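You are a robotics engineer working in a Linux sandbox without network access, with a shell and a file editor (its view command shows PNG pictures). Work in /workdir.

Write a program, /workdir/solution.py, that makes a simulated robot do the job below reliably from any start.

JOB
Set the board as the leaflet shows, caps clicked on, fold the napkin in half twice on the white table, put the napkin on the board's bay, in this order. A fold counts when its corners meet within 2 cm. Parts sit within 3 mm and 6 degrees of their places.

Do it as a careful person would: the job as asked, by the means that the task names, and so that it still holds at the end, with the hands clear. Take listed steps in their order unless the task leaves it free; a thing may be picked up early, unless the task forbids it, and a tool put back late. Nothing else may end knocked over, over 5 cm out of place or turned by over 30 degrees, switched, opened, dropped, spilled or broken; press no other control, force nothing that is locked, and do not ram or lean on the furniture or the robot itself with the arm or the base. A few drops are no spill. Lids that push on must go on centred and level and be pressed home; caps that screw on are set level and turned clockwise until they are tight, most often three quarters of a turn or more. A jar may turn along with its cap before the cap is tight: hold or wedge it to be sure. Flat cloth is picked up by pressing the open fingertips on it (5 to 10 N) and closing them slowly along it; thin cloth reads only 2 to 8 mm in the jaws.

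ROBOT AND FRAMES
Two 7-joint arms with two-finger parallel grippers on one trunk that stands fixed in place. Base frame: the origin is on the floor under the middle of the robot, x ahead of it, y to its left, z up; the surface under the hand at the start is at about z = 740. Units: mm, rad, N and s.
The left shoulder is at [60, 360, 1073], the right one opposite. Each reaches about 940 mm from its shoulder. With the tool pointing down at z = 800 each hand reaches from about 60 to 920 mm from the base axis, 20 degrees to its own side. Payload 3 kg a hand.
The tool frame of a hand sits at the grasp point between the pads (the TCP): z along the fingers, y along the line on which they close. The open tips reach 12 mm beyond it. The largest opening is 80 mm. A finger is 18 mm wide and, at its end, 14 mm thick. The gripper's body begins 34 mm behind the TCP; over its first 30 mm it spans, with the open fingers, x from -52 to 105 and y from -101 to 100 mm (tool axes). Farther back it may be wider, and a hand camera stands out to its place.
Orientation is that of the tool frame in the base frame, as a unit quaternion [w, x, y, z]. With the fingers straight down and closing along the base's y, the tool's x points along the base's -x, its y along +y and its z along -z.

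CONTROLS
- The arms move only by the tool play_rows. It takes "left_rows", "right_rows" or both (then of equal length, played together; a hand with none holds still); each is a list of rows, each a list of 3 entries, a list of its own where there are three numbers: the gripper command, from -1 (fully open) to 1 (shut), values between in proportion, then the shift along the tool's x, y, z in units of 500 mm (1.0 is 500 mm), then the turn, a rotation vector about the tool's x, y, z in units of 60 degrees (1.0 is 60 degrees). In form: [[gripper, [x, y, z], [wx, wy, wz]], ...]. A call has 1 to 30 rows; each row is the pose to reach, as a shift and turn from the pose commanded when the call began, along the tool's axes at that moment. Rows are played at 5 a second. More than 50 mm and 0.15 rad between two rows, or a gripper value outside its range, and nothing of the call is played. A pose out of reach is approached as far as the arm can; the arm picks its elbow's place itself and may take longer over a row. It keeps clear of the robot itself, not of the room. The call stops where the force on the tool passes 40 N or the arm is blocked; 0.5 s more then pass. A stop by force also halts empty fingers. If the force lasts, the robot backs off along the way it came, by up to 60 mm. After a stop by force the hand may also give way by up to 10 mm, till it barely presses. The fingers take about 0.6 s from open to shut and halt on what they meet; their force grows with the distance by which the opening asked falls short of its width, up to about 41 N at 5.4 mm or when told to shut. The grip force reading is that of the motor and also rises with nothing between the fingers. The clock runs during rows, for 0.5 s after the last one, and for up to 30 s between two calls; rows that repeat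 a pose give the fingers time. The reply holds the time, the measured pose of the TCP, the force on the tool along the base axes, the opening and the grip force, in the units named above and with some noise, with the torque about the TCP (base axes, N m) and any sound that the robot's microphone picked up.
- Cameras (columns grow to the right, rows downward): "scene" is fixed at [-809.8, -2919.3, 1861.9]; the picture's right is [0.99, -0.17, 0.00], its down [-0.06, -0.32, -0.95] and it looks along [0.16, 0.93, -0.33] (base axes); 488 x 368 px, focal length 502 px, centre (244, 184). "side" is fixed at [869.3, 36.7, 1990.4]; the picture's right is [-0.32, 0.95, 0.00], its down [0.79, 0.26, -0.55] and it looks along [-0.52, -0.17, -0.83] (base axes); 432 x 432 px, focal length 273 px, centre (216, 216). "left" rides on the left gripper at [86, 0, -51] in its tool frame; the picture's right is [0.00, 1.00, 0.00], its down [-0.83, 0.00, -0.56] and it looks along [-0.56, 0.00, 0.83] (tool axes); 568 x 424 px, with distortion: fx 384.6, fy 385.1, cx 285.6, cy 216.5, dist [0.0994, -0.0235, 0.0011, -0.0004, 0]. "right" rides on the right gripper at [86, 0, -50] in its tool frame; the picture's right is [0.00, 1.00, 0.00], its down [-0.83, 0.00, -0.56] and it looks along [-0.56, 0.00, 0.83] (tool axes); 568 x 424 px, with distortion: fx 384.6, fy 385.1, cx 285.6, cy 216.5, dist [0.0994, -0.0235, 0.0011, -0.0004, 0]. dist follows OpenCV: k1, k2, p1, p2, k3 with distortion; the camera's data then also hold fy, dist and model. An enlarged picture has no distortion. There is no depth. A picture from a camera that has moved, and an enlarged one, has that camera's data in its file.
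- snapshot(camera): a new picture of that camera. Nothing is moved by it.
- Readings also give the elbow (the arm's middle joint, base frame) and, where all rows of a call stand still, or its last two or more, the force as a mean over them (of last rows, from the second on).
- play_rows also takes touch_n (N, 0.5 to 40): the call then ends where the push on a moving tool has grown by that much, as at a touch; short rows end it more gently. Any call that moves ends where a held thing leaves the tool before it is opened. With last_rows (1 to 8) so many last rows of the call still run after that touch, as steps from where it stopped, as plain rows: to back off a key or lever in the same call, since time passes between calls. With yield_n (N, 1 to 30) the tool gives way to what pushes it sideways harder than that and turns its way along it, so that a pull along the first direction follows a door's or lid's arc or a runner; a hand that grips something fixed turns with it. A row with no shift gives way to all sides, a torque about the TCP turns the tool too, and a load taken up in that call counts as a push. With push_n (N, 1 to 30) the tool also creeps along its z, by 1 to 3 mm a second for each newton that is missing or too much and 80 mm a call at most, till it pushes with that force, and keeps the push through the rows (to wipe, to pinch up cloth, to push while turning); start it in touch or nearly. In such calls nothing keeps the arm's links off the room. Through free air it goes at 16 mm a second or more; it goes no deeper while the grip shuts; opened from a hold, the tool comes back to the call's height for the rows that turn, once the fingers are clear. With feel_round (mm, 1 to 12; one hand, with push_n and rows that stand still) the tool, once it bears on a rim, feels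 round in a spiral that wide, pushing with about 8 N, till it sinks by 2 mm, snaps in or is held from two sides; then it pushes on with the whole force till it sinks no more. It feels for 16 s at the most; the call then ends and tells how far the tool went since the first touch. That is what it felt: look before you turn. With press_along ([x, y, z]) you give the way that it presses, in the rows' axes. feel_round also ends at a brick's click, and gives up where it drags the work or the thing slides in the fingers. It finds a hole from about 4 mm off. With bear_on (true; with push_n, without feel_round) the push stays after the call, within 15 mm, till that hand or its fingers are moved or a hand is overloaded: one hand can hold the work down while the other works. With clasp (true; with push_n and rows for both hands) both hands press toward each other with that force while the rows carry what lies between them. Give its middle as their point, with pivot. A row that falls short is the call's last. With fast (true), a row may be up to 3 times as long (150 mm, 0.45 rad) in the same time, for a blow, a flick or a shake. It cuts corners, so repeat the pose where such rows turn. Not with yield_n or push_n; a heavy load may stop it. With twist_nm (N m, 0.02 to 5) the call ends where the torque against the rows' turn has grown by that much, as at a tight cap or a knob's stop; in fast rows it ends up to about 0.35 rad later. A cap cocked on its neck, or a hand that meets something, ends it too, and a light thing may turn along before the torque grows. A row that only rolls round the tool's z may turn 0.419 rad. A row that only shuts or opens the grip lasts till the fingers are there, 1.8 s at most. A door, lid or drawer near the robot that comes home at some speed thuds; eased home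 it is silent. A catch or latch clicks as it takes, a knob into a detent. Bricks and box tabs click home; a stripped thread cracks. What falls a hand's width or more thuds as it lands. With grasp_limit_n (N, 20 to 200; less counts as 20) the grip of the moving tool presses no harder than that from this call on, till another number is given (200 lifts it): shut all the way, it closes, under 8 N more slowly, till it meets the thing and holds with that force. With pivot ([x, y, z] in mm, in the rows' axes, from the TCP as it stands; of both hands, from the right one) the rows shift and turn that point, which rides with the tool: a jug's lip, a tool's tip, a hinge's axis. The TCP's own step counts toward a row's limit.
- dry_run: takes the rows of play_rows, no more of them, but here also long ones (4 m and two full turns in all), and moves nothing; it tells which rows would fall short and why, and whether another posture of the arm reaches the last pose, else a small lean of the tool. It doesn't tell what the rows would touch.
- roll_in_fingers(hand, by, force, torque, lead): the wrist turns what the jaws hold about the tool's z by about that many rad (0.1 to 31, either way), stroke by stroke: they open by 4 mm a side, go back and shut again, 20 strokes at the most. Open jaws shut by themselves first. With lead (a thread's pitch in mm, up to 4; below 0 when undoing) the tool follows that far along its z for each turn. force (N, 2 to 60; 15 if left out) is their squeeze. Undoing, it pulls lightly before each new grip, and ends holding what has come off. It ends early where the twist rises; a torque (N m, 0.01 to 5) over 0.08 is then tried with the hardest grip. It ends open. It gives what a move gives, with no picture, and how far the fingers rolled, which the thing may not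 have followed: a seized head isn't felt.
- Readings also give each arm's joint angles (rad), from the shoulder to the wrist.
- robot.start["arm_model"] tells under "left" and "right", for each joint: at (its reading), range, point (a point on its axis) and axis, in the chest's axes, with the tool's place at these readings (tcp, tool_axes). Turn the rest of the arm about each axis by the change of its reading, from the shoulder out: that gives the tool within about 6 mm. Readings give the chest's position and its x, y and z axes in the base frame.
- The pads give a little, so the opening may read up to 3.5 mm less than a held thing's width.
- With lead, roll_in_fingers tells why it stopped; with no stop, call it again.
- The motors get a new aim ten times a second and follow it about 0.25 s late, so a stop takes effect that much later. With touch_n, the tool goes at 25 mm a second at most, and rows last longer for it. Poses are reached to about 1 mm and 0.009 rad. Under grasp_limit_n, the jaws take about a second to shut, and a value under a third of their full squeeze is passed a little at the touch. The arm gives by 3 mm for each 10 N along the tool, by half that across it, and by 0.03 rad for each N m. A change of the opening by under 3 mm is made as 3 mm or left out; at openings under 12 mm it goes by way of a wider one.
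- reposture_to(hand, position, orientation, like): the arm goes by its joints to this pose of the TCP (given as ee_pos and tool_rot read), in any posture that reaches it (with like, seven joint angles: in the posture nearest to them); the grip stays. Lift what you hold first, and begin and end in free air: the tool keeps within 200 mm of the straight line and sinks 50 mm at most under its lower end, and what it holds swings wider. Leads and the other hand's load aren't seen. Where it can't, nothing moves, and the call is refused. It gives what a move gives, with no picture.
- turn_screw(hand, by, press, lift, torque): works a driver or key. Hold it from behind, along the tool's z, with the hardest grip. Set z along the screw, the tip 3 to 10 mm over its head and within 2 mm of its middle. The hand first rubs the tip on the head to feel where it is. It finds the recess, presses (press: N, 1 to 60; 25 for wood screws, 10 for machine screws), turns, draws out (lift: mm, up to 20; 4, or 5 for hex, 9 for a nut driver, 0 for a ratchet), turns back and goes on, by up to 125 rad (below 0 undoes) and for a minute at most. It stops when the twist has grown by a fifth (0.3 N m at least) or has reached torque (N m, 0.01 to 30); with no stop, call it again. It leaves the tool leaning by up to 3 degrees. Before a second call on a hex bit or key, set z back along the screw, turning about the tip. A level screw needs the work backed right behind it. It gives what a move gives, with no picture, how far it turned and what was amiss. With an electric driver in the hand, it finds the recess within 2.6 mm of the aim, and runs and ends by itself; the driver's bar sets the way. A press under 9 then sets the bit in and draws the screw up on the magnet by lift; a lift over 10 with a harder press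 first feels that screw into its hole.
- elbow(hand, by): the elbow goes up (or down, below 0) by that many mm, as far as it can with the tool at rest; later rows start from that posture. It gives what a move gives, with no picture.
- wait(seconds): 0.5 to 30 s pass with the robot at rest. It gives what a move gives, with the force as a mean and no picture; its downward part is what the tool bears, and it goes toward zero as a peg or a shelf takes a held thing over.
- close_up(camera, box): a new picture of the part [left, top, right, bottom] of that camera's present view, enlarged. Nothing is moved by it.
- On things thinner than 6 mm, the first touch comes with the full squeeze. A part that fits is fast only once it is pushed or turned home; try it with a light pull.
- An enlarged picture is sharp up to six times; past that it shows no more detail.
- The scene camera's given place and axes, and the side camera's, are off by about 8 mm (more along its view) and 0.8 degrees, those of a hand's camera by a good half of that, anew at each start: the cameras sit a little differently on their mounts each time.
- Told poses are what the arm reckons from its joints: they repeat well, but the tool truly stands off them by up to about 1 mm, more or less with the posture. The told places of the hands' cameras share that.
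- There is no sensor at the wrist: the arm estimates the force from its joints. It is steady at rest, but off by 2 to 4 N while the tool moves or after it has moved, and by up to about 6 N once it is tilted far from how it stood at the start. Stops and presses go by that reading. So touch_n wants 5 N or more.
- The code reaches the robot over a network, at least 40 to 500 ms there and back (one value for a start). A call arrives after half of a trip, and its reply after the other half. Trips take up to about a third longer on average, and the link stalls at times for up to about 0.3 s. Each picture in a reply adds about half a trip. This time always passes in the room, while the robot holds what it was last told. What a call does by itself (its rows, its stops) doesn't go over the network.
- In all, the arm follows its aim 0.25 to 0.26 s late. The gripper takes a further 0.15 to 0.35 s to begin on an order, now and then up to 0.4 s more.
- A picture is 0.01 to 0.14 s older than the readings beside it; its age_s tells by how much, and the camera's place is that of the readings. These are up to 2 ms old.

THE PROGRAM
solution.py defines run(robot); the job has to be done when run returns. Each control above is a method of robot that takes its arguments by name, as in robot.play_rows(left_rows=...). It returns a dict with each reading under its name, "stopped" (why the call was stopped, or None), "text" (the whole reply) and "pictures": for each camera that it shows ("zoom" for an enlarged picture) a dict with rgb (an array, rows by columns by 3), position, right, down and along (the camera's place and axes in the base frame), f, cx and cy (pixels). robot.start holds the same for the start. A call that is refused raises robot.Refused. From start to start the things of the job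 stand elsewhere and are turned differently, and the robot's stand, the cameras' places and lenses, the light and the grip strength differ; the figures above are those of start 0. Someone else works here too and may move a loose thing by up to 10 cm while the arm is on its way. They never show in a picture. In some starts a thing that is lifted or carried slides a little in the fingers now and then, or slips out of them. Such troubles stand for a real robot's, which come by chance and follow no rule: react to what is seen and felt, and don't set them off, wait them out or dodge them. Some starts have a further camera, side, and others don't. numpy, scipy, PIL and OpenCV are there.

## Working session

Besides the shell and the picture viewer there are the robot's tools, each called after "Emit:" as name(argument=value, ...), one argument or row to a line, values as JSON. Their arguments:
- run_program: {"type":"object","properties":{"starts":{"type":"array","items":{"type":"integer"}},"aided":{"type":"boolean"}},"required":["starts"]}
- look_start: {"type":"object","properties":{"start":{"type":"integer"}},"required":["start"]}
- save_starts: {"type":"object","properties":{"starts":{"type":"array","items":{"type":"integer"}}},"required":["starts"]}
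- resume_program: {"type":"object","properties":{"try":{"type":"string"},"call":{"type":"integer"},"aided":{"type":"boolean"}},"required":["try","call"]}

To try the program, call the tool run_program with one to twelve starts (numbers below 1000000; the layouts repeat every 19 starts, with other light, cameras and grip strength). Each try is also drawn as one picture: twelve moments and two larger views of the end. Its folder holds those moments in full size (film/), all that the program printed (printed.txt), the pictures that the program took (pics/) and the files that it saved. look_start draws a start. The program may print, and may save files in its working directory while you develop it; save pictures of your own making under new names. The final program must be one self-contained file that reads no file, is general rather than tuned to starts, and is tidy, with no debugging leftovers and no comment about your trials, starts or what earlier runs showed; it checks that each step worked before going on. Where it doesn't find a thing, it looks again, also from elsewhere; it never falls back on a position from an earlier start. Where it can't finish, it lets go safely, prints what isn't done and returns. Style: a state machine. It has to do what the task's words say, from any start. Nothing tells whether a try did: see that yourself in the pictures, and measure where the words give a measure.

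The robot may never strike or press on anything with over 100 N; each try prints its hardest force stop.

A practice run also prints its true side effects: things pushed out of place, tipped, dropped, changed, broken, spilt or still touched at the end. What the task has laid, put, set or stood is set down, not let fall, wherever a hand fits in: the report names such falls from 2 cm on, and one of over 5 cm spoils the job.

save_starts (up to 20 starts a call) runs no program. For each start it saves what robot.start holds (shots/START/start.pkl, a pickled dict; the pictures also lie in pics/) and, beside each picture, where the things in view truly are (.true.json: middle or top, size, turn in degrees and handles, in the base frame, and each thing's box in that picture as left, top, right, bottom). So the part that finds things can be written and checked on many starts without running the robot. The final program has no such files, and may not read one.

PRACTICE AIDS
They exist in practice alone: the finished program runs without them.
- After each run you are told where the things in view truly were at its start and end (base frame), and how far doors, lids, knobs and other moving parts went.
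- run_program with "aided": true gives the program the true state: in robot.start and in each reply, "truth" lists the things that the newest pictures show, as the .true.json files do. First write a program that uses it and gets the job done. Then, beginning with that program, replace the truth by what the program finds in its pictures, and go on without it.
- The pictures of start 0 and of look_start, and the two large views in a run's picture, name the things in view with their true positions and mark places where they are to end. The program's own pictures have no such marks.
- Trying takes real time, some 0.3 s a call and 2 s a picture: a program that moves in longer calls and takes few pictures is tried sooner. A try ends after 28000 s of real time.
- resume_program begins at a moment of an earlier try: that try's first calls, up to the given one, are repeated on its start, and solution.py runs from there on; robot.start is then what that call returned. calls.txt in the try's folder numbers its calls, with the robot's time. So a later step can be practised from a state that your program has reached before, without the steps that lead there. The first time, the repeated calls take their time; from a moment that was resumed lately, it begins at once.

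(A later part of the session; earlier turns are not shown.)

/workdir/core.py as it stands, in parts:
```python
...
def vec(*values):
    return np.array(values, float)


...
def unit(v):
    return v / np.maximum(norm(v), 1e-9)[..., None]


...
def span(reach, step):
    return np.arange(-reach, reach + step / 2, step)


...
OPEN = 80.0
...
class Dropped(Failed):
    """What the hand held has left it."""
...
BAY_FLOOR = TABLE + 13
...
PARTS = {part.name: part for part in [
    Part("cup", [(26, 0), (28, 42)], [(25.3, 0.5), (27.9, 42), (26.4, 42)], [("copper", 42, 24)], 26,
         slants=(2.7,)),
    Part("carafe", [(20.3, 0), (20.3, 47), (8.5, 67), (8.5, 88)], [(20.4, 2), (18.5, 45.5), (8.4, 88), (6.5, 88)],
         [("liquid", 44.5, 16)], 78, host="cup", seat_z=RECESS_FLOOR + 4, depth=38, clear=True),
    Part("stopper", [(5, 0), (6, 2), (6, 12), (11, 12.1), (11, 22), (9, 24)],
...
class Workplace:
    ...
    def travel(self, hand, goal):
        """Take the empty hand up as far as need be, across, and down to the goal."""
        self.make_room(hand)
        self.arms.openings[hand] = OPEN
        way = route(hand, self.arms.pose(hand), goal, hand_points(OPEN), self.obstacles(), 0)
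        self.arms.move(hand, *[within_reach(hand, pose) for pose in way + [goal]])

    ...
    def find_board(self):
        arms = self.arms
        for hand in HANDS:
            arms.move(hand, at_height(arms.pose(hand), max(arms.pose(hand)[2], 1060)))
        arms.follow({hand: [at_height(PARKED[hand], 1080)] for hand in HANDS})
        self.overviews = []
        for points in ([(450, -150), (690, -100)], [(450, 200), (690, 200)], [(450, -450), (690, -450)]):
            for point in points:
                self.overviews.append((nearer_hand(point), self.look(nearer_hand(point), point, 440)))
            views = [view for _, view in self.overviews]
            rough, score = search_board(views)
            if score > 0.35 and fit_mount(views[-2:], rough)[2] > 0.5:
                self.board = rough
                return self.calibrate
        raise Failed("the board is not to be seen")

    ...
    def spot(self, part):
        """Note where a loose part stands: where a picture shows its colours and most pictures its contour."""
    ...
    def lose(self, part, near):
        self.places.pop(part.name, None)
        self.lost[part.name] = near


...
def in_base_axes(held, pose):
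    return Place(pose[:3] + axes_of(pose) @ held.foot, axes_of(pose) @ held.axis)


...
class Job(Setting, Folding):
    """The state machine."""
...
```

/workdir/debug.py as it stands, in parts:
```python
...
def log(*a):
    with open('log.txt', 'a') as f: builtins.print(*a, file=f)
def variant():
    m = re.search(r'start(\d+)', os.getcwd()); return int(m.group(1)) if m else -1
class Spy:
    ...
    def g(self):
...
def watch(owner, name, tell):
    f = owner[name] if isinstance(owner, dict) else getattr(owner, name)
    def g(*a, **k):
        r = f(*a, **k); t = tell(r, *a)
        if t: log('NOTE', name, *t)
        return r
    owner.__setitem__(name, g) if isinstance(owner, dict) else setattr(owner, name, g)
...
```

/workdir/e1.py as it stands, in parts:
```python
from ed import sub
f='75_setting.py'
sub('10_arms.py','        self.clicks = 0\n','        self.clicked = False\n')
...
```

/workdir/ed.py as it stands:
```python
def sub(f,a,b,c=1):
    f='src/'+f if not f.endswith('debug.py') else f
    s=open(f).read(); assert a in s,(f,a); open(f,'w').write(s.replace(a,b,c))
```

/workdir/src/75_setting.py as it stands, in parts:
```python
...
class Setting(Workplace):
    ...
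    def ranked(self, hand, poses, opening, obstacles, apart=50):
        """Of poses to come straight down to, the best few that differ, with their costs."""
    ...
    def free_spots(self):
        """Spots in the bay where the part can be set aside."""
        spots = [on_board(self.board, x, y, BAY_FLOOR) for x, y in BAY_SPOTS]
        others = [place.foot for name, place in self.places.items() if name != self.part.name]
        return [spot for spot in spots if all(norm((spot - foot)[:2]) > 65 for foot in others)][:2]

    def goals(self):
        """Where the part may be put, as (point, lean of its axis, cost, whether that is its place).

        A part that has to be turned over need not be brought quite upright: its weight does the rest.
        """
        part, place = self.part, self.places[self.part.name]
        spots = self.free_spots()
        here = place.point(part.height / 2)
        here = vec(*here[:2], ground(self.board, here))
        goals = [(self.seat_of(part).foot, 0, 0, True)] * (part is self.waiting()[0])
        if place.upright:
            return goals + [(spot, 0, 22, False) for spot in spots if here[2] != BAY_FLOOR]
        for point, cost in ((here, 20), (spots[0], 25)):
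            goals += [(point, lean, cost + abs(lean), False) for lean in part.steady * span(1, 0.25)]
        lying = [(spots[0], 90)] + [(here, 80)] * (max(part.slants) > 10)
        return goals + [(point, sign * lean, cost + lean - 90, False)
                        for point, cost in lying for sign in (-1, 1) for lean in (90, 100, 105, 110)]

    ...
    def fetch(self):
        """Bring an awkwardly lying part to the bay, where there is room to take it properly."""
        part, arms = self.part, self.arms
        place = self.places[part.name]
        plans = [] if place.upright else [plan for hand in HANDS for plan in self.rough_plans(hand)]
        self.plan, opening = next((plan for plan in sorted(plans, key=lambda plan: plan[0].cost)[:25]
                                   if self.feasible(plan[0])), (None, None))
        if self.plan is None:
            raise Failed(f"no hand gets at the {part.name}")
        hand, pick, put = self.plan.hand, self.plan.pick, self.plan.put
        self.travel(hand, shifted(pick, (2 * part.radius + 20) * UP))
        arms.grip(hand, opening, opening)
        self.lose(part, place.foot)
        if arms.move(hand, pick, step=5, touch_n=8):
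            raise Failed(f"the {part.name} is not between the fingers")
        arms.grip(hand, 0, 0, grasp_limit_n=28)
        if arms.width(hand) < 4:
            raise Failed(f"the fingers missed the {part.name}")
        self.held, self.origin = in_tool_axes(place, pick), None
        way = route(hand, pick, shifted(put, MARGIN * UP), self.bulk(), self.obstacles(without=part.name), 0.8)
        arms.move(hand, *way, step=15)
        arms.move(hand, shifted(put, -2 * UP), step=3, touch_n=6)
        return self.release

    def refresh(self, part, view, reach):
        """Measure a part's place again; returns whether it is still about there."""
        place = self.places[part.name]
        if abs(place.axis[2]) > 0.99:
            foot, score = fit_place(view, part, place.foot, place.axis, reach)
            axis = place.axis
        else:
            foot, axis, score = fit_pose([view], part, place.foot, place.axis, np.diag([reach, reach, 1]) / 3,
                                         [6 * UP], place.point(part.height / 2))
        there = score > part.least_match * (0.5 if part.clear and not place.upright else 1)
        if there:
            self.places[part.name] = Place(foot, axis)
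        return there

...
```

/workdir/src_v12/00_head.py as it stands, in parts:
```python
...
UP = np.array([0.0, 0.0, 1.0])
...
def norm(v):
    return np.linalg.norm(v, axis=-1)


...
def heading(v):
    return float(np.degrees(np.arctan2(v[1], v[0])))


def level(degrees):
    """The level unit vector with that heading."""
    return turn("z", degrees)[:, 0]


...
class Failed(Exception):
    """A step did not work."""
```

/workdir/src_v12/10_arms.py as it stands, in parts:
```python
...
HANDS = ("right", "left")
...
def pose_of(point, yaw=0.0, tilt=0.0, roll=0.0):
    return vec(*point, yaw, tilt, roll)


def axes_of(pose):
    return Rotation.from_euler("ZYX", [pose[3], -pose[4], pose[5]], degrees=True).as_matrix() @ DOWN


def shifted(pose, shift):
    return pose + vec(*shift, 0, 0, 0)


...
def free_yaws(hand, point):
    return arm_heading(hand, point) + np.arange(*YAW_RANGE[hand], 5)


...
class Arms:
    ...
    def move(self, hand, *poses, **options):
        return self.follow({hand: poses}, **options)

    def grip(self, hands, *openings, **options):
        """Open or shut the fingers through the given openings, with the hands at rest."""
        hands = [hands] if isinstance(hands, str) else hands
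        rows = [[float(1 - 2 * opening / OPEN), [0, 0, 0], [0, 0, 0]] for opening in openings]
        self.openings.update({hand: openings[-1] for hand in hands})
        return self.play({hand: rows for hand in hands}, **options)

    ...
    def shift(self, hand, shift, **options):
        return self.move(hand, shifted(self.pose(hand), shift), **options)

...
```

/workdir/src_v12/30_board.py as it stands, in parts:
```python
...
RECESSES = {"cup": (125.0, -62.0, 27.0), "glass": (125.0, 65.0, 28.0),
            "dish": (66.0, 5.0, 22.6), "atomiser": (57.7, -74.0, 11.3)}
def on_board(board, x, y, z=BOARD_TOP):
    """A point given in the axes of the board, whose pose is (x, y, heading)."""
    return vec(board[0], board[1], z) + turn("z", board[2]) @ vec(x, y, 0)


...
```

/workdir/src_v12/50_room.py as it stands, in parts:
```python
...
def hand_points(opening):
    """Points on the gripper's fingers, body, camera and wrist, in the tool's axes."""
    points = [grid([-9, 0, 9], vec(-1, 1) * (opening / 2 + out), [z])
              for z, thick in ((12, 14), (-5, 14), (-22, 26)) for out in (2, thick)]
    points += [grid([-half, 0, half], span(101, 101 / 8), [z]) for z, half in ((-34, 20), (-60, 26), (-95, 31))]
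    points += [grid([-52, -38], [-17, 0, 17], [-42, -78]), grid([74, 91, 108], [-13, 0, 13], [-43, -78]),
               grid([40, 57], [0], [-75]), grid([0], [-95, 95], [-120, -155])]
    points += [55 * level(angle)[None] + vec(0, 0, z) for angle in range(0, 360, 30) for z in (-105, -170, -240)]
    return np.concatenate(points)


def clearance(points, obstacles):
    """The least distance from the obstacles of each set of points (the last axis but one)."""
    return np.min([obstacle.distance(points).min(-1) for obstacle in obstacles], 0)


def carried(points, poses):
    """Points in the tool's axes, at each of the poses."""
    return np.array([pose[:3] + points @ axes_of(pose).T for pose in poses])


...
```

```bash
cd /workdir; awk '/DROP cap/{p=1} p' runs/056_start1210/log.txt | awk '/STATE choose/{c++} c>=2' | head -14 | cut -c1-220;  awk '/DROP cap/{p=1} p' runs/056_start1210/log.txt | grep -B3 "FAIL" | head -30 | cut -c1-200; python sn.py 056_start1210 2 0.9 138 139
```

```text
STATE choose cap t=1195 real=1832
  t=1209.4 [12]  r [571.3, -285.0, 810.9] F=[-0.1, -1.2, 2.9] T=[-0.01, 0.19, 0.12] w=79.9 gf=0.1
  t=1211.2 [2]  r [571.3, -285.1, 811.0] F=[0.1, -1.0, 2.9] T=[-0.01, 0.21, 0.12] w=33.7 gf=0.0
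  t=1214.0 [9] {'touch_n': 8} r [571.4, -285.2, 776.8] F=[0.4, -0.6, 3.0] T=[-0.07, -0.01, 0.05] w=33.7 gf=0.0 STOP stopped in row 9 (right hand): the force on the tool changed by as much as was asked; the commanded pose
STATE recover cap t=1214 real=1851
  t=1215.4 [2]  r [571.3, -285.3, 777.0] F=[0.3, -0.4, 3.1] T=[-0.16, 0.06, 0.09] w=45.9 gf=0.0
  t=1217.3 [5]  r [571.3, -285.2, 836.7] F=[0.1, -3.0, 0.6] T=[0.18, -0.06, 0.15] w=45.9 gf=0.0
STATE choose cap t=1217 real=1855
STATE search cap t=1217 real=1855
  t=1220.5 [12]  r [519.0, -265.7, 1005.5] F=[0.9, -1.9, 0.6] T=[0.21, -0.07, -0.18] w=79.9 gf=0.1
  t=1221.7 [2]  r [519.0, -265.8, 1005.6] F=[0.8, -1.8, 0.5] T=[0.2, -0.07, -0.19] w=79.9 gf=0.1
  SHOT 140 right search [572.0, -286.0, 763.0] tilt 88
  t=1225.7 [13]  r [527.1, -316.9, 1005.2] F=[-0.5, 1.4, 0.2] T=[-0.24, 0.04, 0.24] w=79.9 gf=0.1
  t=1226.8 [2]  r [527.1, -316.8, 1005.2] F=[-0.5, 1.5, 0.1] T=[-0.25, 0.05, 0.24] w=79.9 gf=0.0
  t=1535.7 [2]  l [672.9, 232.8, 1005.8] F=[1.2, 2.2, -0.3] T=[-0.24, 0.06, 0.16] w=79.9 gf=0.1
  SHOT 175 left search
NOTE scan cap
FAIL search Failed('the cap is nowhere to be seen') 
```

View /workdir/v/a.png

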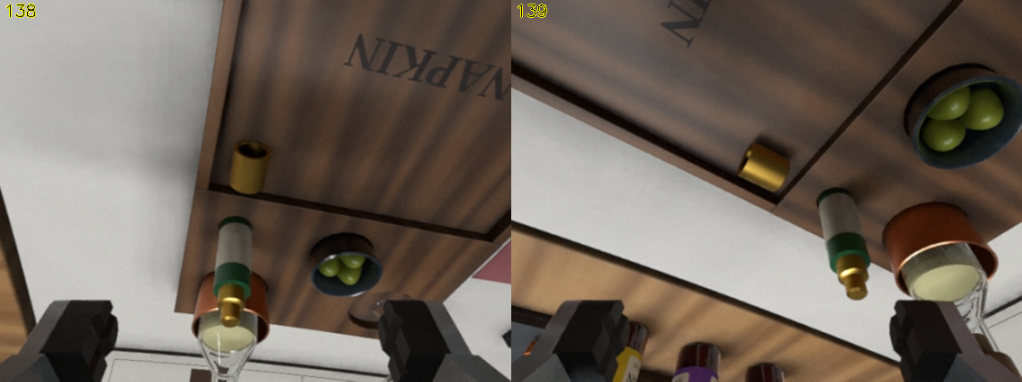

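```bash
cd /workdir; grep -n "BAY_SPOTS\|^RECESSES\|^BAY\|^BOARD" -A1 src/*.py | head -24; python - <<'E'
from ed import sub
sub('50_room.py', "for out in (2, thick)]", "for out in (2, 8, thick)]")
sub('75_setting.py', "(0.5 if part.clear and not place.upright else 1)", "(0.5 if part.height > 25 and not place.upright else 1)")
sub('75_setting.py', '''        for point, cost in ((here, 20), (spots[0], 25)):
''', '''        if any(norm(here - on_board(self.board, x, y)) < radius + 5 for x, y, radius in RECESSES.values()):
            here = spots[0]
        for point, cost in ((here, 20), (spots[0], 25)):
''')
sub('75_setting.py', '''        if self.plan is None:
            raise Failed(f"no hand gets at the {part.name}")
''', '''        if self.plan is None:
            return self.drag
''')
sub('75_setting.py', '''    def refresh(self, part, view, reach):
''', '''    def drag(self):
        """Set the shut fingertips on a lying part that no hand gets round, and draw it towards a free spot."""
        part, arms = self.part, self.arms
        place, obstacles = self.places[part.name], self.obstacles(without=part.name)
        top = place.point(part.height / 2) + part.radius * UP
        pull = 30 * level(heading(self.free_spots()[0] - top))
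        options = []
        for hand, tilt in itertools.product(HANDS, (0, -12, 12, -24, 24)):
            poses = [pose_of(top, yaw, tilt) for yaw in free_yaws(hand, top)]
            poses = [shifted(pose, -12 * axes_of(pose)[:, 2]) for pose in poses]
            gaps = clearance(carried(hand_points(0), [shifted(pose, pull) for pose in poses]), obstacles)
            poses = [pose for pose, gap in zip(poses, gaps) if gap > 2.5]
            options += [(cost + abs(tilt), hand, pose) for cost, pose in self.ranked(hand, poses, 0, obstacles)]
        if abs(place.axis[2]) > 0.5 or not options:
            raise Failed(f"no hand gets at the {part.name}")
        _, hand, pose = min(options, key=lambda option: option[0])
        self.travel(hand, shifted(pose, 45 * UP))
        arms.grip(hand, 0, 0)
        arms.move(hand, shifted(pose, 8 * UP), step=10)
        self.lose(part, top + pull / 2)
        if not arms.move(hand, shifted(pose, -5 * UP), step=1, touch_n=5):
            raise Failed(f"the {part.name} is not under the fingers")
        arms.shift(hand, pull, step=3, touch_n=12)
        arms.shift(hand, 45 * UP, step=8)
        return self.choose

    def refresh(self, part, view, reach):
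''')
E
cat src/00_head.py | head -40; grep -n "def shift\b\|def shift(" -A8 src/10_arms.py;  grep -n "def move" -A12 src/10_arms.py; grep -n "def on_board" -A4 src/30_board.py
```

```text
src/30_board.py:3:BOARD_HALF = vec(167.5, 105.0)
src/30_board.py:4:BOARD_TOP = TABLE + 21.5
src/30_board.py:5:BAY = (-160.0, 30.4, 97.4)
src/30_board.py:6:BAY_MIDDLE = vec(-65.0, 0.0)
src/30_board.py:7:BAY_FLOOR = TABLE + 13
src/30_board.py:8:BAY_SPOTS = [(-35.0, 10.0), (-105.0, 10.0), (-65.0, -55.0), (-65.0, 65.0)]
src/30_board.py-9-RECESS_FLOOR = TABLE + 13
--
src/30_board.py:11:RECESSES = {"cup": (125.0, -62.0, 27.0), "glass": (125.0, 65.0, 28.0),
src/30_board.py-12-            "dish": (66.0, 5.0, 22.6), "atomiser": (57.7, -74.0, 11.3)}
--
src/75_setting.py:186:        spots = [on_board(self.board, x, y, BAY_FLOOR) for x, y in BAY_SPOTS]
src/75_setting.py-187-        others = [place.foot for name, place in self.places.items() if name != self.part.name]
"""Set a martini board as its leaflet shows, fold a napkin twice and lay it in the board's bay.

Lengths are in mm and angles in degrees, in the robot's base frame unless said otherwise.
"""
from collections import Counter
from dataclasses import dataclass
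from functools import lru_cache

import cv2
import numpy as np
from scipy.optimize import least_squares
from scipy.spatial.transform import Rotation

TABLE = 740.0
UP = np.array([0.0, 0.0, 1.0])


def vec(*values):
    return np.array(values, float)


def norm(v):
    return np.linalg.norm(v, axis=-1)


def unit(v):
    return v / np.maximum(norm(v), 1e-9)[..., None]


def turn(axis, degrees):
    return Rotation.from_euler(axis, degrees, degrees=True).as_matrix()


def heading(v):
    return float(np.degrees(np.arctan2(v[1], v[0])))


def level(degrees):
    """The level unit vector with that heading."""
    return turn("z", degrees)[:, 0]
184:    def shift(self, hand, shift, **options):
185-        return self.move(hand, shifted(self.pose(hand), shift), **options)
186-
187-    def can_follow(self, hand, poses):
188-        coarse = in_steps({hand: self.pose(hand)}, {hand: poses}, 400, 80)[0][hand]
189-        try:
190-            return "short" not in self.robot.dry_run(**{f"{hand}_rows": self.rows(hand, coarse)})["text"]
191-        except self.robot.Refused:
192-            return False
165:    def move(self, hand, *poses, **options):
166-        return self.follow({hand: poses}, **options)
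167-
168-    def grip(self, hands, *openings, **options):
169-        """Open or shut the fingers through the given openings, with the hands at rest."""
170-        hands = [hands] if isinstance(hands, str) else hands
171-        rows = [[float(1 - 2 * opening / OPEN), [0, 0, 0], [0, 0, 0]] for opening in openings]
172-        self.openings.update({hand: openings[-1] for hand in hands})
173-        return self.play({hand: rows for hand in hands}, **options)
174-
175-    def grip_pushing(self, hands, force, *openings):
176-        """The same while pushing down; it is taken up again where a jolt has stopped it."""
177-        for _ in range(4):
15:def on_board(board, x, y, z=BOARD_TOP):
16-    """A point given in the axes of the board, whose pose is (x, y, heading)."""
17-    return vec(board[0], board[1], z) + turn("z", board[2]) @ vec(x, y, 0)
18-
19-
```

```bash
cd /workdir; python - <<'E'
from ed import sub
sub('75_setting.py', '''        for hand, tilt in itertools.product(HANDS, (0, -12, 12, -24, 24)):
            poses = [pose_of(top, yaw, tilt) for yaw in free_yaws(hand, top)]
            poses = [shifted(pose, -12 * axes_of(pose)[:, 2]) for pose in poses]
            gaps = clearance(carried(hand_points(0), [shifted(pose, pull) for pose in poses]), obstacles)
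            poses = [pose for pose, gap in zip(poses, gaps) if gap > 2.5]
            options += [(cost + abs(tilt), hand, pose) for cost, pose in self.ranked(hand, poses, 0, obstacles)]
''', '''        for hand in HANDS:
            poses = [pose_of(top, yaw, tilt) for yaw in free_yaws(hand, top) for tilt in span(24, 12)]
            poses = [shifted(pose, -12 * axes_of(pose)[:, 2]) for pose in poses]
            poses = [pose for pose in poses if clearance(carried(hand_points(0), [pose]) + pull, obstacles)[0] > 2.5]
            options += [(cost + abs(pose[4]), hand, pose) for cost, pose in self.ranked(hand, poses, 0, obstacles)]
''')
E
grep -n "def free_yaws" -A6 src/10_arms.py; grep -n "def span" -A4 src/00_head.py
cat > h_drop.py <<'E'

# drop a part once, to practise the recovery
watch(globals(), 'scan_seat', lambda r, views, white, part, *a: [part.name] + [x for s, p in sorted(r, key=lambda g: -g[0])[:2] for x in ('%.2f' % s, p.point(part.height / 2), p.axis)])
CASES = [(['atomiser', 'cap'], 'cap', (14, -80), -58), (['dish'], 'dish', 10, None), (['cup', 'carafe'], 'carafe', 18, None),
         (['dish', 'atomiser', 'cap'], 'cap', (10, -78), -58), (['dish'], 'dish', 15, None), (['cup', 'carafe'], 'carafe', 11, None),
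         (['cup'], 'cup', 12, None), (['cup', 'carafe', 'stopper'], 'stopper', (128, 65), -58)]
_carry = Job.carry
def carry(self):
    n = _carry(self); v = variant(); name = self.part.name
    _, which, where, tilt = CASES[v % len(CASES)]
    if self.plan.final and name == which and not self.tries['dropped' + name]:
        self.tries['dropped' + name] = 1; hand = self.plan.hand; arms = self.arms
        if tilt is None:
            arms.shift(hand, unit((self.plan.pick[:3] - self.plan.put[:3]) * vec(1, 1, 0)) * where)
        else:
            p = on_board(self.board, *where, BAY_FLOOR + 29); side = -1 if hand == 'right' else 1
            arms.shift(hand, 60 * UP); arms.move(hand, pose_of(p + 110 * UP, 0, tilt)); arms.move(hand, pose_of(p, 0, tilt), step=8, touch_n=8)
        arms.grip(hand, *[min(OPEN, self.part.grip_width + 8)] * 2)
        log('NOTE DROP', name, in_base_axes(self.held, arms.pose(hand)).foot)
        raise Dropped('dropped ' + name)
    return n
carry.__name__ = 'carry'; Job.carry = carry
_survey = Job.survey
def survey(self):
    n = _survey(self); self.home = [k for k in PARTS if k not in CASES[variant() % len(CASES)][0]]; return n
survey.__name__ = 'survey'; Job.survey = survey
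def check_board(self): return self.finish
Job.check_board = check_board
_search = Job.search
def search(self):
    self.tries['searches'] += 1
    return self.finish if self.tries['searches'] > 4 else _search(self)
search.__name__ = 'search'; Job.search = search
E
./build.sh h_drop.py; awk 'length>120' core.py
```

```text
74:def free_yaws(hand, point):
75-    return arm_heading(hand, point) + np.arange(*YAW_RANGE[hand], 5)
76-
77-
78-def in_steps(starts, paths, step, swing=7.5):
79-    """Cut paths of equally many poses into equally many rows; also tells each row's goal."""
80-    fine, goals, last = {hand: [] for hand in paths}, [], dict(starts)
52:def span(reach, step):
53-    return np.arange(-reach, reach + step / 2, step)
54-
55-
56-class Failed(Exception):
```

Emit:
run_program(
  starts=[1216,1217,1218,1219,1220,1221,1222,1223],
  aided=true,
)

```text
start 1216: the program ran to its end; ended at 300 s after 134 calls; force stops 0; side effects: none; picture: runs/057_start1216/film.png
truly, at the start (base frame, mm): small martini glass middle [675.0, 222.0, 796.0], turned 63.0 degrees; copper cup middle [652.0, -3.0, 761.0], turned 176.0 degrees; olive dish middle [451.0, -311.0, 753.0], turned 174.0 degrees; vermouth atomiser middle [384.0, -330.0, 778.0], turned -99.0 degrees; small carafe middle [777.0, -339.0, 784.0], turned -33.0 degrees; carafe stopper middle [765.0, 179.0, 752.0], turned 30.0 degrees; atomiser cap middle [721.0, -190.0, 752.0], turned -12.0 degrees; napkin middle [478.0, 105.0, 740.0], its own corners [[345.0, 241.0, 741.0], [341.0, -19.0, 742.0], [604.0, -26.0, 741.0], [608.0, 234.0, 741.0]], 100% lying open; white table top [675.0, 410.0, 740.0], turned 90.0 degrees; board's bay top [450.0, -160.0, 753.0], turned -90.0 degrees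; small holder middle [660.0, 104.0, 746.0], turned -90.0 degrees; martini board middle [515.0, -160.0, 751.0], turned -90.0 degrees; lemon bitters bottle middle [525.0, -495.0, 792.0], turned 12.0 degrees; plum bitters bottle middle [607.0, -495.0, 792.0], turned 12.0 degrees; orange dasher middle [464.0, -520.0, 772.0], turned 90.0 degrees; orange bitters bottle middle [690.0, -495.0, 792.0], turned 0.0 degrees
truly, at the end (base frame, mm): small martini glass middle [675.0, 222.0, 796.0], turned 63.0 degrees; copper cup middle [652.0, -3.0, 761.0], turned 176.0 degrees; olive dish middle [451.0, -311.0, 753.0], turned 174.0 degrees; vermouth atomiser middle [573.0, -234.0, 791.0], turned -90.0 degrees; small carafe middle [777.0, -339.0, 784.0], turned -33.0 degrees; atomiser cap middle [530.0, -244.0, 765.0], turned -157.0 degrees; napkin middle [478.0, 105.0, 740.0], its own corners [[345.0, 241.0, 741.0], [341.0, -19.0, 742.0], [604.0, -26.0, 741.0], [608.0, 234.0, 741.0]], 100% lying open; white table top [675.0, 410.0, 740.0], turned 90.0 degrees; board's bay top [450.0, -160.0, 753.0], turned -90.0 degrees; green dasher middle [464.0, -570.0, 772.0], turned 90.0 degrees; purple dasher middle [464.0, -620.0, 772.0], turned 90.0 degrees; red dust cap middle [412.0, -570.0, 757.0], turned 90.0 degrees; orange dasher middle [464.0, -520.0, 772.0], turned 90.0 degrees; yellow dust cap middle [412.0, -620.0, 757.0], turned 90.0 degrees; blue dust cap middle [412.0, -520.0, 757.0], turned 90.0 degrees; lemon bitters bottle middle [525.0, -495.0, 792.0], turned 12.0 degrees
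carry: dropped cap
drag: no hand gets at the cap
drag: no hand gets at the cap
drag: no hand gets at the cap
drag: no hand gets at the cap
drag: no hand gets at the cap
drag: no hand gets at the cap
Not done: cap, napkin.

start 1217: the program ran to its end; ended at 220 s after 118 calls; force stops 0; side effects: none; picture: runs/057_start1217/film.png
truly, at the start (base frame, mm): small martini glass middle [709.0, 279.0, 796.0], turned 79.0 degrees; copper cup middle [762.0, 52.0, 761.0], turned 104.0 degrees; olive dish middle [568.0, -259.0, 753.0], turned -177.0 degrees; vermouth atomiser middle [781.0, -254.0, 778.0], turned -109.0 degrees; small carafe middle [774.0, -190.0, 784.0], turned -75.0 degrees; carafe stopper middle [772.0, 239.0, 752.0], turned 61.0 degrees; napkin middle [528.0, 155.0, 740.0], its own corners [[395.0, 291.0, 741.0], [391.0, 31.0, 742.0], [654.0, 24.0, 741.0], [658.0, 284.0, 741.0]], 100% lying open; white table top [725.0, 460.0, 740.0], turned 90.0 degrees; board's bay top [500.0, -110.0, 753.0], turned -90.0 degrees; purple dust cap middle [462.0, -620.0, 757.0], turned 90.0 degrees; orange dust cap middle [462.0, -670.0, 757.0], turned 90.0 degrees; yellow dust cap middle [462.0, -570.0, 757.0], turned 90.0 degrees; red dasher middle [514.0, -620.0, 772.0], turned 90.0 degrees; blue dasher middle [514.0, -670.0, 772.0], turned 90.0 degrees; dasher holder middle [488.0, -595.0, 747.0], turned -90.0 degrees; purple dasher middle [514.0, -570.0, 772.0], turned 90.0 degrees
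truly, at the end (base frame, mm): small martini glass middle [709.0, 279.0, 796.0], turned 79.0 degrees; copper cup middle [762.0, 52.0, 761.0], turned 104.0 degrees; olive dish middle [632.0, -105.0, 766.0], turned 152.0 degrees; vermouth atomiser middle [781.0, -254.0, 778.0], turned -109.0 degrees; small carafe middle [774.0, -190.0, 784.0], turned -75.0 degrees; atomiser cap middle [604.0, 44.0, 753.0], turned -51.0 degrees; napkin middle [528.0, 155.0, 740.0], its own corners [[395.0, 291.0, 741.0], [391.0, 31.0, 742.0], [654.0, 24.0, 741.0], [658.0, 284.0, 741.0]], 100% lying open; white table top [725.0, 460.0, 740.0], turned 90.0 degrees; board's bay top [500.0, -110.0, 753.0], turned -90.0 degrees; yellow dust cap middle [462.0, -570.0, 757.0], turned 90.0 degrees; purple dust cap middle [462.0, -620.0, 757.0], turned 90.0 degrees; purple dasher middle [514.0, -570.0, 772.0], turned 90.0 degrees; red dust cap middle [462.0, -520.0, 757.0], turned 90.0 degrees; red dasher middle [514.0, -620.0, 772.0], turned 90.0 degrees; green dasher middle [514.0, -520.0, 772.0], turned 90.0 degrees; orange dust cap middle [462.0, -670.0, 757.0], turned 90.0 degrees
carry: dropped dish
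Not done: napkin.

start 1218: the program ran to its end; ended at 371 s after 196 calls; force stops 0; side effects: none; picture: runs/057_start1218/film.png
truly, at the start (base frame, mm): small martini glass middle [785.0, 134.0, 796.0], turned -175.0 degrees; copper cup middle [778.0, -26.0, 761.0], turned 86.0 degrees; olive dish middle [707.0, -414.0, 753.0], turned -30.0 degrees; vermouth atomiser middle [626.0, -387.0, 778.0], turned -37.0 degrees; small carafe middle [775.0, -312.0, 784.0], turned -162.0 degrees; carafe stopper middle [762.0, -199.0, 752.0], turned -86.0 degrees; atomiser cap middle [632.0, -71.0, 752.0], turned -122.0 degrees; napkin middle [508.0, 109.0, 740.0], its own corners [[383.0, 253.0, 741.0], [364.0, -6.0, 742.0], [626.0, -30.0, 741.0], [645.0, 230.0, 741.0]], 100% lying open; white table top [725.0, 360.0, 740.0], turned 90.0 degrees; board's bay top [500.0, -210.0, 753.0], turned -90.0 degrees; small holder middle [710.0, 54.0, 746.0], turned -90.0 degrees; martini board middle [565.0, -210.0, 751.0], turned -90.0 degrees; lemon bitters bottle middle [575.0, -545.0, 792.0], turned 12.0 degrees; orange dasher middle [514.0, -570.0, 772.0], turned 90.0 degrees; plum bitters bottle middle [657.0, -545.0, 792.0], turned 12.0 degrees; orange bitters bottle middle [740.0, -545.0, 792.0], turned 0.0 degrees
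truly, at the end (base frame, mm): small martini glass middle [785.0, 134.0, 796.0], turned -175.0 degrees; copper cup middle [690.0, -272.0, 774.0], turned 74.0 degrees; olive dish middle [707.0, -414.0, 753.0], turned -30.0 degrees; vermouth atomiser middle [626.0, -387.0, 778.0], turned -37.0 degrees; small carafe middle [691.0, -272.0, 801.0], turned -158.0 degrees; napkin middle [508.0, 109.0, 740.0], its own corners [[383.0, 253.0, 741.0], [364.0, -6.0, 742.0], [626.0, -30.0, 741.0], [645.0, 230.0, 741.0]], 100% lying open; white table top [725.0, 360.0, 740.0], turned 90.0 degrees; board's bay top [500.0, -210.0, 753.0], turned -90.0 degrees; blue dust cap middle [462.0, -570.0, 757.0], turned 90.0 degrees; red dust cap middle [462.0, -620.0, 757.0], turned 90.0 degrees; orange dasher middle [514.0, -570.0, 772.0], turned 90.0 degrees; green dasher middle [514.0, -620.0, 772.0], turned 90.0 degrees; yellow dust cap middle [462.0, -670.0, 757.0], turned 90.0 degrees; lemon bitters bottle middle [575.0, -545.0, 792.0], turned 12.0 degrees; purple dasher middle [514.0, -670.0, 772.0], turned 90.0 degrees; purple dust cap middle [462.0, -720.0, 757.0], turned 90.0 degrees
carry: dropped carafe
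search: the carafe is nowhere to be seen
Not done: napkin.

start 1219: the program ran to its end; ended at 299 s after 175 calls; force stops 0; side effects: none; picture: runs/057_start1219/film.png
truly, at the start (base frame, mm): small martini glass middle [855.0, 405.0, 796.0], turned -81.0 degrees; copper cup middle [835.0, 103.0, 761.0], turned 161.0 degrees; olive dish middle [632.0, -213.0, 753.0], turned -172.0 degrees; vermouth atomiser middle [541.0, -228.0, 778.0], turned -148.0 degrees; small carafe middle [847.0, -214.0, 784.0], turned 24.0 degrees; carafe stopper middle [716.0, 207.0, 753.0], turned -82.0 degrees; atomiser cap middle [866.0, -131.0, 752.0], turned -118.0 degrees; napkin middle [628.0, 205.0, 740.0], its own corners [[495.0, 341.0, 741.0], [491.0, 81.0, 742.0], [754.0, 74.0, 741.0], [758.0, 334.0, 741.0]], 100% lying open; white table top [825.0, 510.0, 740.0], turned 90.0 degrees; board's bay top [600.0, -60.0, 753.0], turned -90.0 degrees; martini board middle [665.0, -60.0, 751.0], turned -90.0 degrees; blue dust cap middle [562.0, -420.0, 757.0], turned 90.0 degrees; orange dasher middle [614.0, -420.0, 772.0], turned 90.0 degrees; lemon bitters bottle middle [675.0, -395.0, 792.0], turned 12.0 degrees; green dasher middle [614.0, -470.0, 772.0], turned 90.0 degrees; small holder middle [810.0, 204.0, 746.0], turned -90.0 degrees
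truly, at the end (base frame, mm): small martini glass middle [855.0, 405.0, 796.0], turned -81.0 degrees; copper cup middle [835.0, 103.0, 761.0], turned 161.0 degrees; olive dish middle [731.0, -54.0, 766.0], turned 168.0 degrees; vermouth atomiser middle [723.0, -133.0, 791.0], turned -145.0 degrees; small carafe middle [847.0, -214.0, 784.0], turned 24.0 degrees; carafe stopper middle [716.0, 207.0, 753.0], turned -82.0 degrees; napkin middle [628.0, 205.0, 740.0], its own corners [[495.0, 341.0, 741.0], [491.0, 81.0, 742.0], [754.0, 74.0, 741.0], [758.0, 334.0, 741.0]], 100% lying open; white table top [825.0, 510.0, 740.0], turned 90.0 degrees; board's bay top [600.0, -60.0, 753.0], turned -90.0 degrees; purple dust cap middle [562.0, -570.0, 757.0], turned 90.0 degrees; orange dust cap middle [562.0, -620.0, 757.0], turned 90.0 degrees; yellow dust cap middle [562.0, -520.0, 757.0], turned 90.0 degrees; red dust cap middle [562.0, -470.0, 757.0], turned 90.0 degrees; red dasher middle [614.0, -570.0, 772.0], turned 90.0 degrees; blue dasher middle [614.0, -620.0, 772.0], turned 90.0 degrees; dasher holder middle [588.0, -545.0, 747.0], turned -90.0 degrees
grasp: the cap is not under the fingers
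drag: no hand gets at the cap
drag: no hand gets at the cap
drag: no hand gets at the cap
drag: no hand gets at the cap
drag: no hand gets at the cap
drag: no hand gets at the cap
Not done: cap, napkin.

start 1220: the program ran to its end; ended at 235 s after 121 calls; force stops 0; side effects: none; picture: runs/057_start1220/film.png
truly, at the start (base frame, mm): small martini glass middle [794.0, 380.0, 796.0], turned -77.0 degrees; copper cup middle [833.0, 134.0, 761.0], turned 65.0 degrees; olive dish middle [677.0, -332.0, 753.0], turned -16.0 degrees; vermouth atomiser middle [440.0, -304.0, 778.0], turned 8.0 degrees; small carafe middle [494.0, -256.0, 784.0], turned 173.0 degrees; carafe stopper middle [669.0, 131.0, 753.0], turned -117.0 degrees; atomiser cap middle [617.0, 114.0, 753.0], turned -172.0 degrees; napkin middle [578.0, 155.0, 740.0], its own corners [[445.0, 291.0, 741.0], [441.0, 31.0, 742.0], [704.0, 24.0, 741.0], [708.0, 284.0, 741.0]], 100% lying open; white table top [775.0, 460.0, 740.0], turned 90.0 degrees; board's bay top [550.0, -110.0, 753.0], turned -90.0 degrees; small holder middle [760.0, 154.0, 746.0], turned -90.0 degrees; martini board middle [615.0, -110.0, 751.0], turned -90.0 degrees; lemon bitters bottle middle [625.0, -445.0, 792.0], turned 12.0 degrees; plum bitters bottle middle [707.0, -445.0, 792.0], turned 12.0 degrees; orange bitters bottle middle [790.0, -445.0, 792.0], turned 0.0 degrees; green t-shirt middle [604.0, 651.0, 753.0], its own corners (two of the hem, then the upper outer ends) [[798.0, 426.0, 742.0], [799.0, 847.0, 741.0], [479.0, 905.0, 752.0], [494.0, 418.0, 776.0]], the middle of its top edge [467.0, 662.0, 743.0], 45% lying open
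truly, at the end (base frame, mm): small martini glass middle [794.0, 380.0, 796.0], turned -77.0 degrees; copper cup middle [833.0, 134.0, 761.0], turned 65.0 degrees; olive dish middle [680.0, -106.0, 766.0], turned 72.0 degrees; vermouth atomiser middle [440.0, -304.0, 778.0], turned 8.0 degrees; small carafe middle [494.0, -256.0, 784.0], turned 173.0 degrees; carafe stopper middle [669.0, 131.0, 753.0], turned -117.0 degrees; atomiser cap middle [617.0, 114.0, 753.0], turned -172.0 degrees; napkin middle [578.0, 155.0, 740.0], its own corners [[445.0, 291.0, 741.0], [441.0, 31.0, 742.0], [704.0, 24.0, 741.0], [708.0, 284.0, 741.0]], 100% lying open; white table top [775.0, 460.0, 740.0], turned 90.0 degrees; board's bay top [550.0, -110.0, 753.0], turned -90.0 degrees; yellow dust cap middle [512.0, -570.0, 757.0], turned 90.0 degrees; purple dust cap middle [512.0, -620.0, 757.0], turned 90.0 degrees; red dust cap middle [512.0, -520.0, 757.0], turned 90.0 degrees; orange dust cap middle [512.0, -670.0, 757.0], turned 90.0 degrees; purple dasher middle [564.0, -570.0, 772.0], turned 90.0 degrees; red dasher middle [564.0, -620.0, 772.0], turned 90.0 degrees
carry: dropped dish
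Not done: napkin.

start 1221: the program ran to its end; ended at 254 s after 141 calls; force stops 0; side effects: none; picture: runs/057_start1221/film.png
truly, at the start (base frame, mm): small martini glass middle [817.0, 171.0, 796.0], turned 115.0 degrees; copper cup middle [769.0, -1.0, 761.0], turned -139.0 degrees; olive dish middle [547.0, -333.0, 753.0], turned -118.0 degrees; vermouth atomiser middle [438.0, -355.0, 778.0], turned -178.0 degrees; small carafe middle [777.0, -99.0, 784.0], turned 155.0 degrees; carafe stopper middle [727.0, 289.0, 752.0], turned 71.0 degrees; atomiser cap middle [782.0, 162.0, 752.0], turned 30.0 degrees; napkin middle [517.0, 113.0, 740.0], its own corners [[362.0, 224.0, 741.0], [402.0, -32.0, 742.0], [662.0, 5.0, 741.0], [622.0, 262.0, 741.0]], 100% lying open; white table top [725.0, 410.0, 740.0], turned 90.0 degrees; board's bay top [500.0, -160.0, 753.0], turned -90.0 degrees; martini board middle [565.0, -160.0, 751.0], turned -90.0 degrees; lemon bitters bottle middle [575.0, -495.0, 792.0], turned 12.0 degrees; plum bitters bottle middle [657.0, -495.0, 792.0], turned 12.0 degrees; small holder middle [717.0, 124.0, 746.0], turned -83.0 degrees; orange bitters bottle middle [740.0, -495.0, 792.0], turned 0.0 degrees; dasher holder middle [488.0, -645.0, 747.0], turned -90.0 degrees
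truly, at the end (base frame, mm): small martini glass middle [817.0, 171.0, 796.0], turned 115.0 degrees; copper cup middle [691.0, -222.0, 774.0], turned -171.0 degrees; olive dish middle [547.0, -333.0, 753.0], turned -118.0 degrees; vermouth atomiser middle [438.0, -355.0, 778.0], turned -178.0 degrees; small carafe middle [691.0, -223.0, 801.0], turned 124.0 degrees; carafe stopper middle [727.0, 289.0, 752.0], turned 71.0 degrees; atomiser cap middle [782.0, 162.0, 752.0], turned 30.0 degrees; napkin middle [517.0, 113.0, 740.0], its own corners [[362.0, 224.0, 741.0], [402.0, -32.0, 742.0], [662.0, 5.0, 741.0], [622.0, 262.0, 741.0]], 100% lying open; white table top [725.0, 410.0, 740.0], turned 90.0 degrees; board's bay top [500.0, -160.0, 753.0], turned -90.0 degrees; red dust cap middle [462.0, -570.0, 757.0], turned 90.0 degrees; yellow dust cap middle [462.0, -620.0, 757.0], turned 90.0 degrees; green dasher middle [514.0, -570.0, 772.0], turned 90.0 degrees; blue dust cap middle [462.0, -520.0, 757.0], turned 90.0 degrees; purple dasher middle [514.0, -620.0, 772.0], turned 90.0 degrees; orange dasher middle [514.0, -520.0, 772.0], turned 90.0 degrees
carry: dropped carafe
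Not done: napkin.

start 1222: the program ran to its end; ended at 237 s after 116 calls; force stops 0; side effects: none; picture: runs/057_start1222/film.png
truly, at the start (base frame, mm): small martini glass middle [814.0, 234.0, 796.0], turned 113.0 degrees; copper cup middle [731.0, -46.0, 761.0], turned 79.0 degrees; olive dish middle [473.0, -387.0, 753.0], turned 62.0 degrees; vermouth atomiser middle [561.0, -405.0, 778.0], turned 94.0 degrees; small carafe middle [714.0, -374.0, 784.0], turned -126.0 degrees; carafe stopper middle [737.0, 184.0, 752.0], turned 158.0 degrees; atomiser cap middle [798.0, 13.0, 752.0], turned -44.0 degrees; napkin middle [521.0, 96.0, 740.0], its own corners [[396.0, 239.0, 741.0], [377.0, -20.0, 742.0], [639.0, -42.0, 741.0], [658.0, 217.0, 741.0]], 100% lying open; white table top [725.0, 360.0, 740.0], turned 90.0 degrees; board's bay top [500.0, -210.0, 753.0], turned -90.0 degrees; martini board middle [565.0, -210.0, 751.0], turned -90.0 degrees; lemon bitters bottle middle [575.0, -545.0, 792.0], turned 12.0 degrees; plum bitters bottle middle [657.0, -545.0, 792.0], turned 12.0 degrees; small holder middle [710.0, 54.0, 746.0], turned -90.0 degrees; orange bitters bottle middle [740.0, -545.0, 792.0], turned 0.0 degrees; dasher holder middle [488.0, -695.0, 747.0], turned -90.0 degrees
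truly, at the end (base frame, mm): small martini glass middle [814.0, 234.0, 796.0], turned 113.0 degrees; copper cup middle [689.0, -272.0, 774.0], turned 82.0 degrees; olive dish middle [473.0, -387.0, 753.0], turned 62.0 degrees; vermouth atomiser middle [561.0, -405.0, 778.0], turned 94.0 degrees; small carafe middle [714.0, -374.0, 784.0], turned -126.0 degrees; carafe stopper middle [737.0, 184.0, 752.0], turned 158.0 degrees; napkin middle [521.0, 96.0, 740.0], its own corners [[396.0, 239.0, 741.0], [377.0, -20.0, 742.0], [639.0, -42.0, 741.0], [658.0, 217.0, 741.0]], 100% lying open; white table top [725.0, 360.0, 740.0], turned 90.0 degrees; board's bay top [500.0, -210.0, 753.0], turned -90.0 degrees; blue dust cap middle [462.0, -570.0, 757.0], turned 90.0 degrees; red dust cap middle [462.0, -620.0, 757.0], turned 90.0 degrees; orange dasher middle [514.0, -570.0, 772.0], turned 90.0 degrees; green dasher middle [514.0, -620.0, 772.0], turned 90.0 degrees; yellow dust cap middle [462.0, -670.0, 757.0], turned 90.0 degrees; purple dasher middle [514.0, -670.0, 772.0], turned 90.0 degrees; lemon bitters bottle middle [575.0, -545.0, 792.0], turned 12.0 degrees
carry: dropped cup
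Not done: napkin.

start 1223: the program ran to its end; ended at 405 s after 189 calls; force stops 0; side effects: none; picture: runs/057_start1223/film.png
truly, at the start (base frame, mm): small martini glass middle [716.0, 170.0, 796.0], turned 74.0 degrees; copper cup middle [680.0, 8.0, 761.0], turned 87.0 degrees; olive dish middle [425.0, -388.0, 753.0], turned -1.0 degrees; vermouth atomiser middle [556.0, -375.0, 778.0], turned 139.0 degrees; small carafe middle [633.0, -384.0, 784.0], turned -142.0 degrees; napkin middle [406.0, 64.0, 740.0], its own corners [[285.0, 212.0, 741.0], [259.0, -47.0, 742.0], [520.0, -77.0, 741.0], [546.0, 182.0, 741.0]], 100% lying open; white table top [625.0, 360.0, 740.0], turned 90.0 degrees; board's bay top [400.0, -210.0, 753.0], turned -90.0 degrees; martini board middle [465.0, -210.0, 751.0], turned -90.0 degrees; small holder middle [603.0, 88.0, 746.0], turned -77.0 degrees; lemon bitters bottle middle [475.0, -545.0, 792.0], turned 12.0 degrees; plum bitters bottle middle [557.0, -545.0, 792.0], turned 12.0 degrees; leaflet middle [841.0, -189.0, 873.0], turned -93.0 degrees; orange bitters bottle middle [640.0, -545.0, 792.0], turned 0.0 degrees
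truly, at the end (base frame, mm): small martini glass middle [716.0, 170.0, 796.0], turned 74.0 degrees; copper cup middle [590.0, -272.0, 774.0], turned 111.0 degrees; olive dish middle [425.0, -388.0, 753.0], turned -1.0 degrees; vermouth atomiser middle [556.0, -375.0, 778.0], turned 139.0 degrees; small carafe middle [591.0, -272.0, 801.0], turned -133.0 degrees; carafe stopper middle [595.0, -132.0, 763.0], turned 46.0 degrees; atomiser cap middle [588.0, 165.0, 750.0], turned -163.0 degrees; napkin middle [406.0, 64.0, 740.0], its own corners [[285.0, 212.0, 741.0], [259.0, -47.0, 742.0], [520.0, -77.0, 741.0], [546.0, 182.0, 741.0]], 100% lying open; white table top [625.0, 360.0, 740.0], turned 90.0 degrees; board's bay top [400.0, -210.0, 753.0], turned -90.0 degrees; lemon bitters bottle middle [475.0, -545.0, 792.0], turned 12.0 degrees; orange dasher middle [414.0, -570.0, 772.0], turned 90.0 degrees; green dasher middle [414.0, -620.0, 772.0], turned 90.0 degrees; blue dust cap middle [362.0, -570.0, 757.0], turned 90.0 degrees; purple dasher middle [414.0, -670.0, 772.0], turned 90.0 degrees; red dust cap middle [362.0, -620.0, 757.0], turned 90.0 degrees
carry: dropped stopper
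drag: no hand gets at the stopper
drag: no hand gets at the stopper
drag: no hand gets at the stopper
drag: no hand gets at the stopper
drag: no hand gets at the stopper
drag: no hand gets at the stopper
Not done: stopper, napkin.
```

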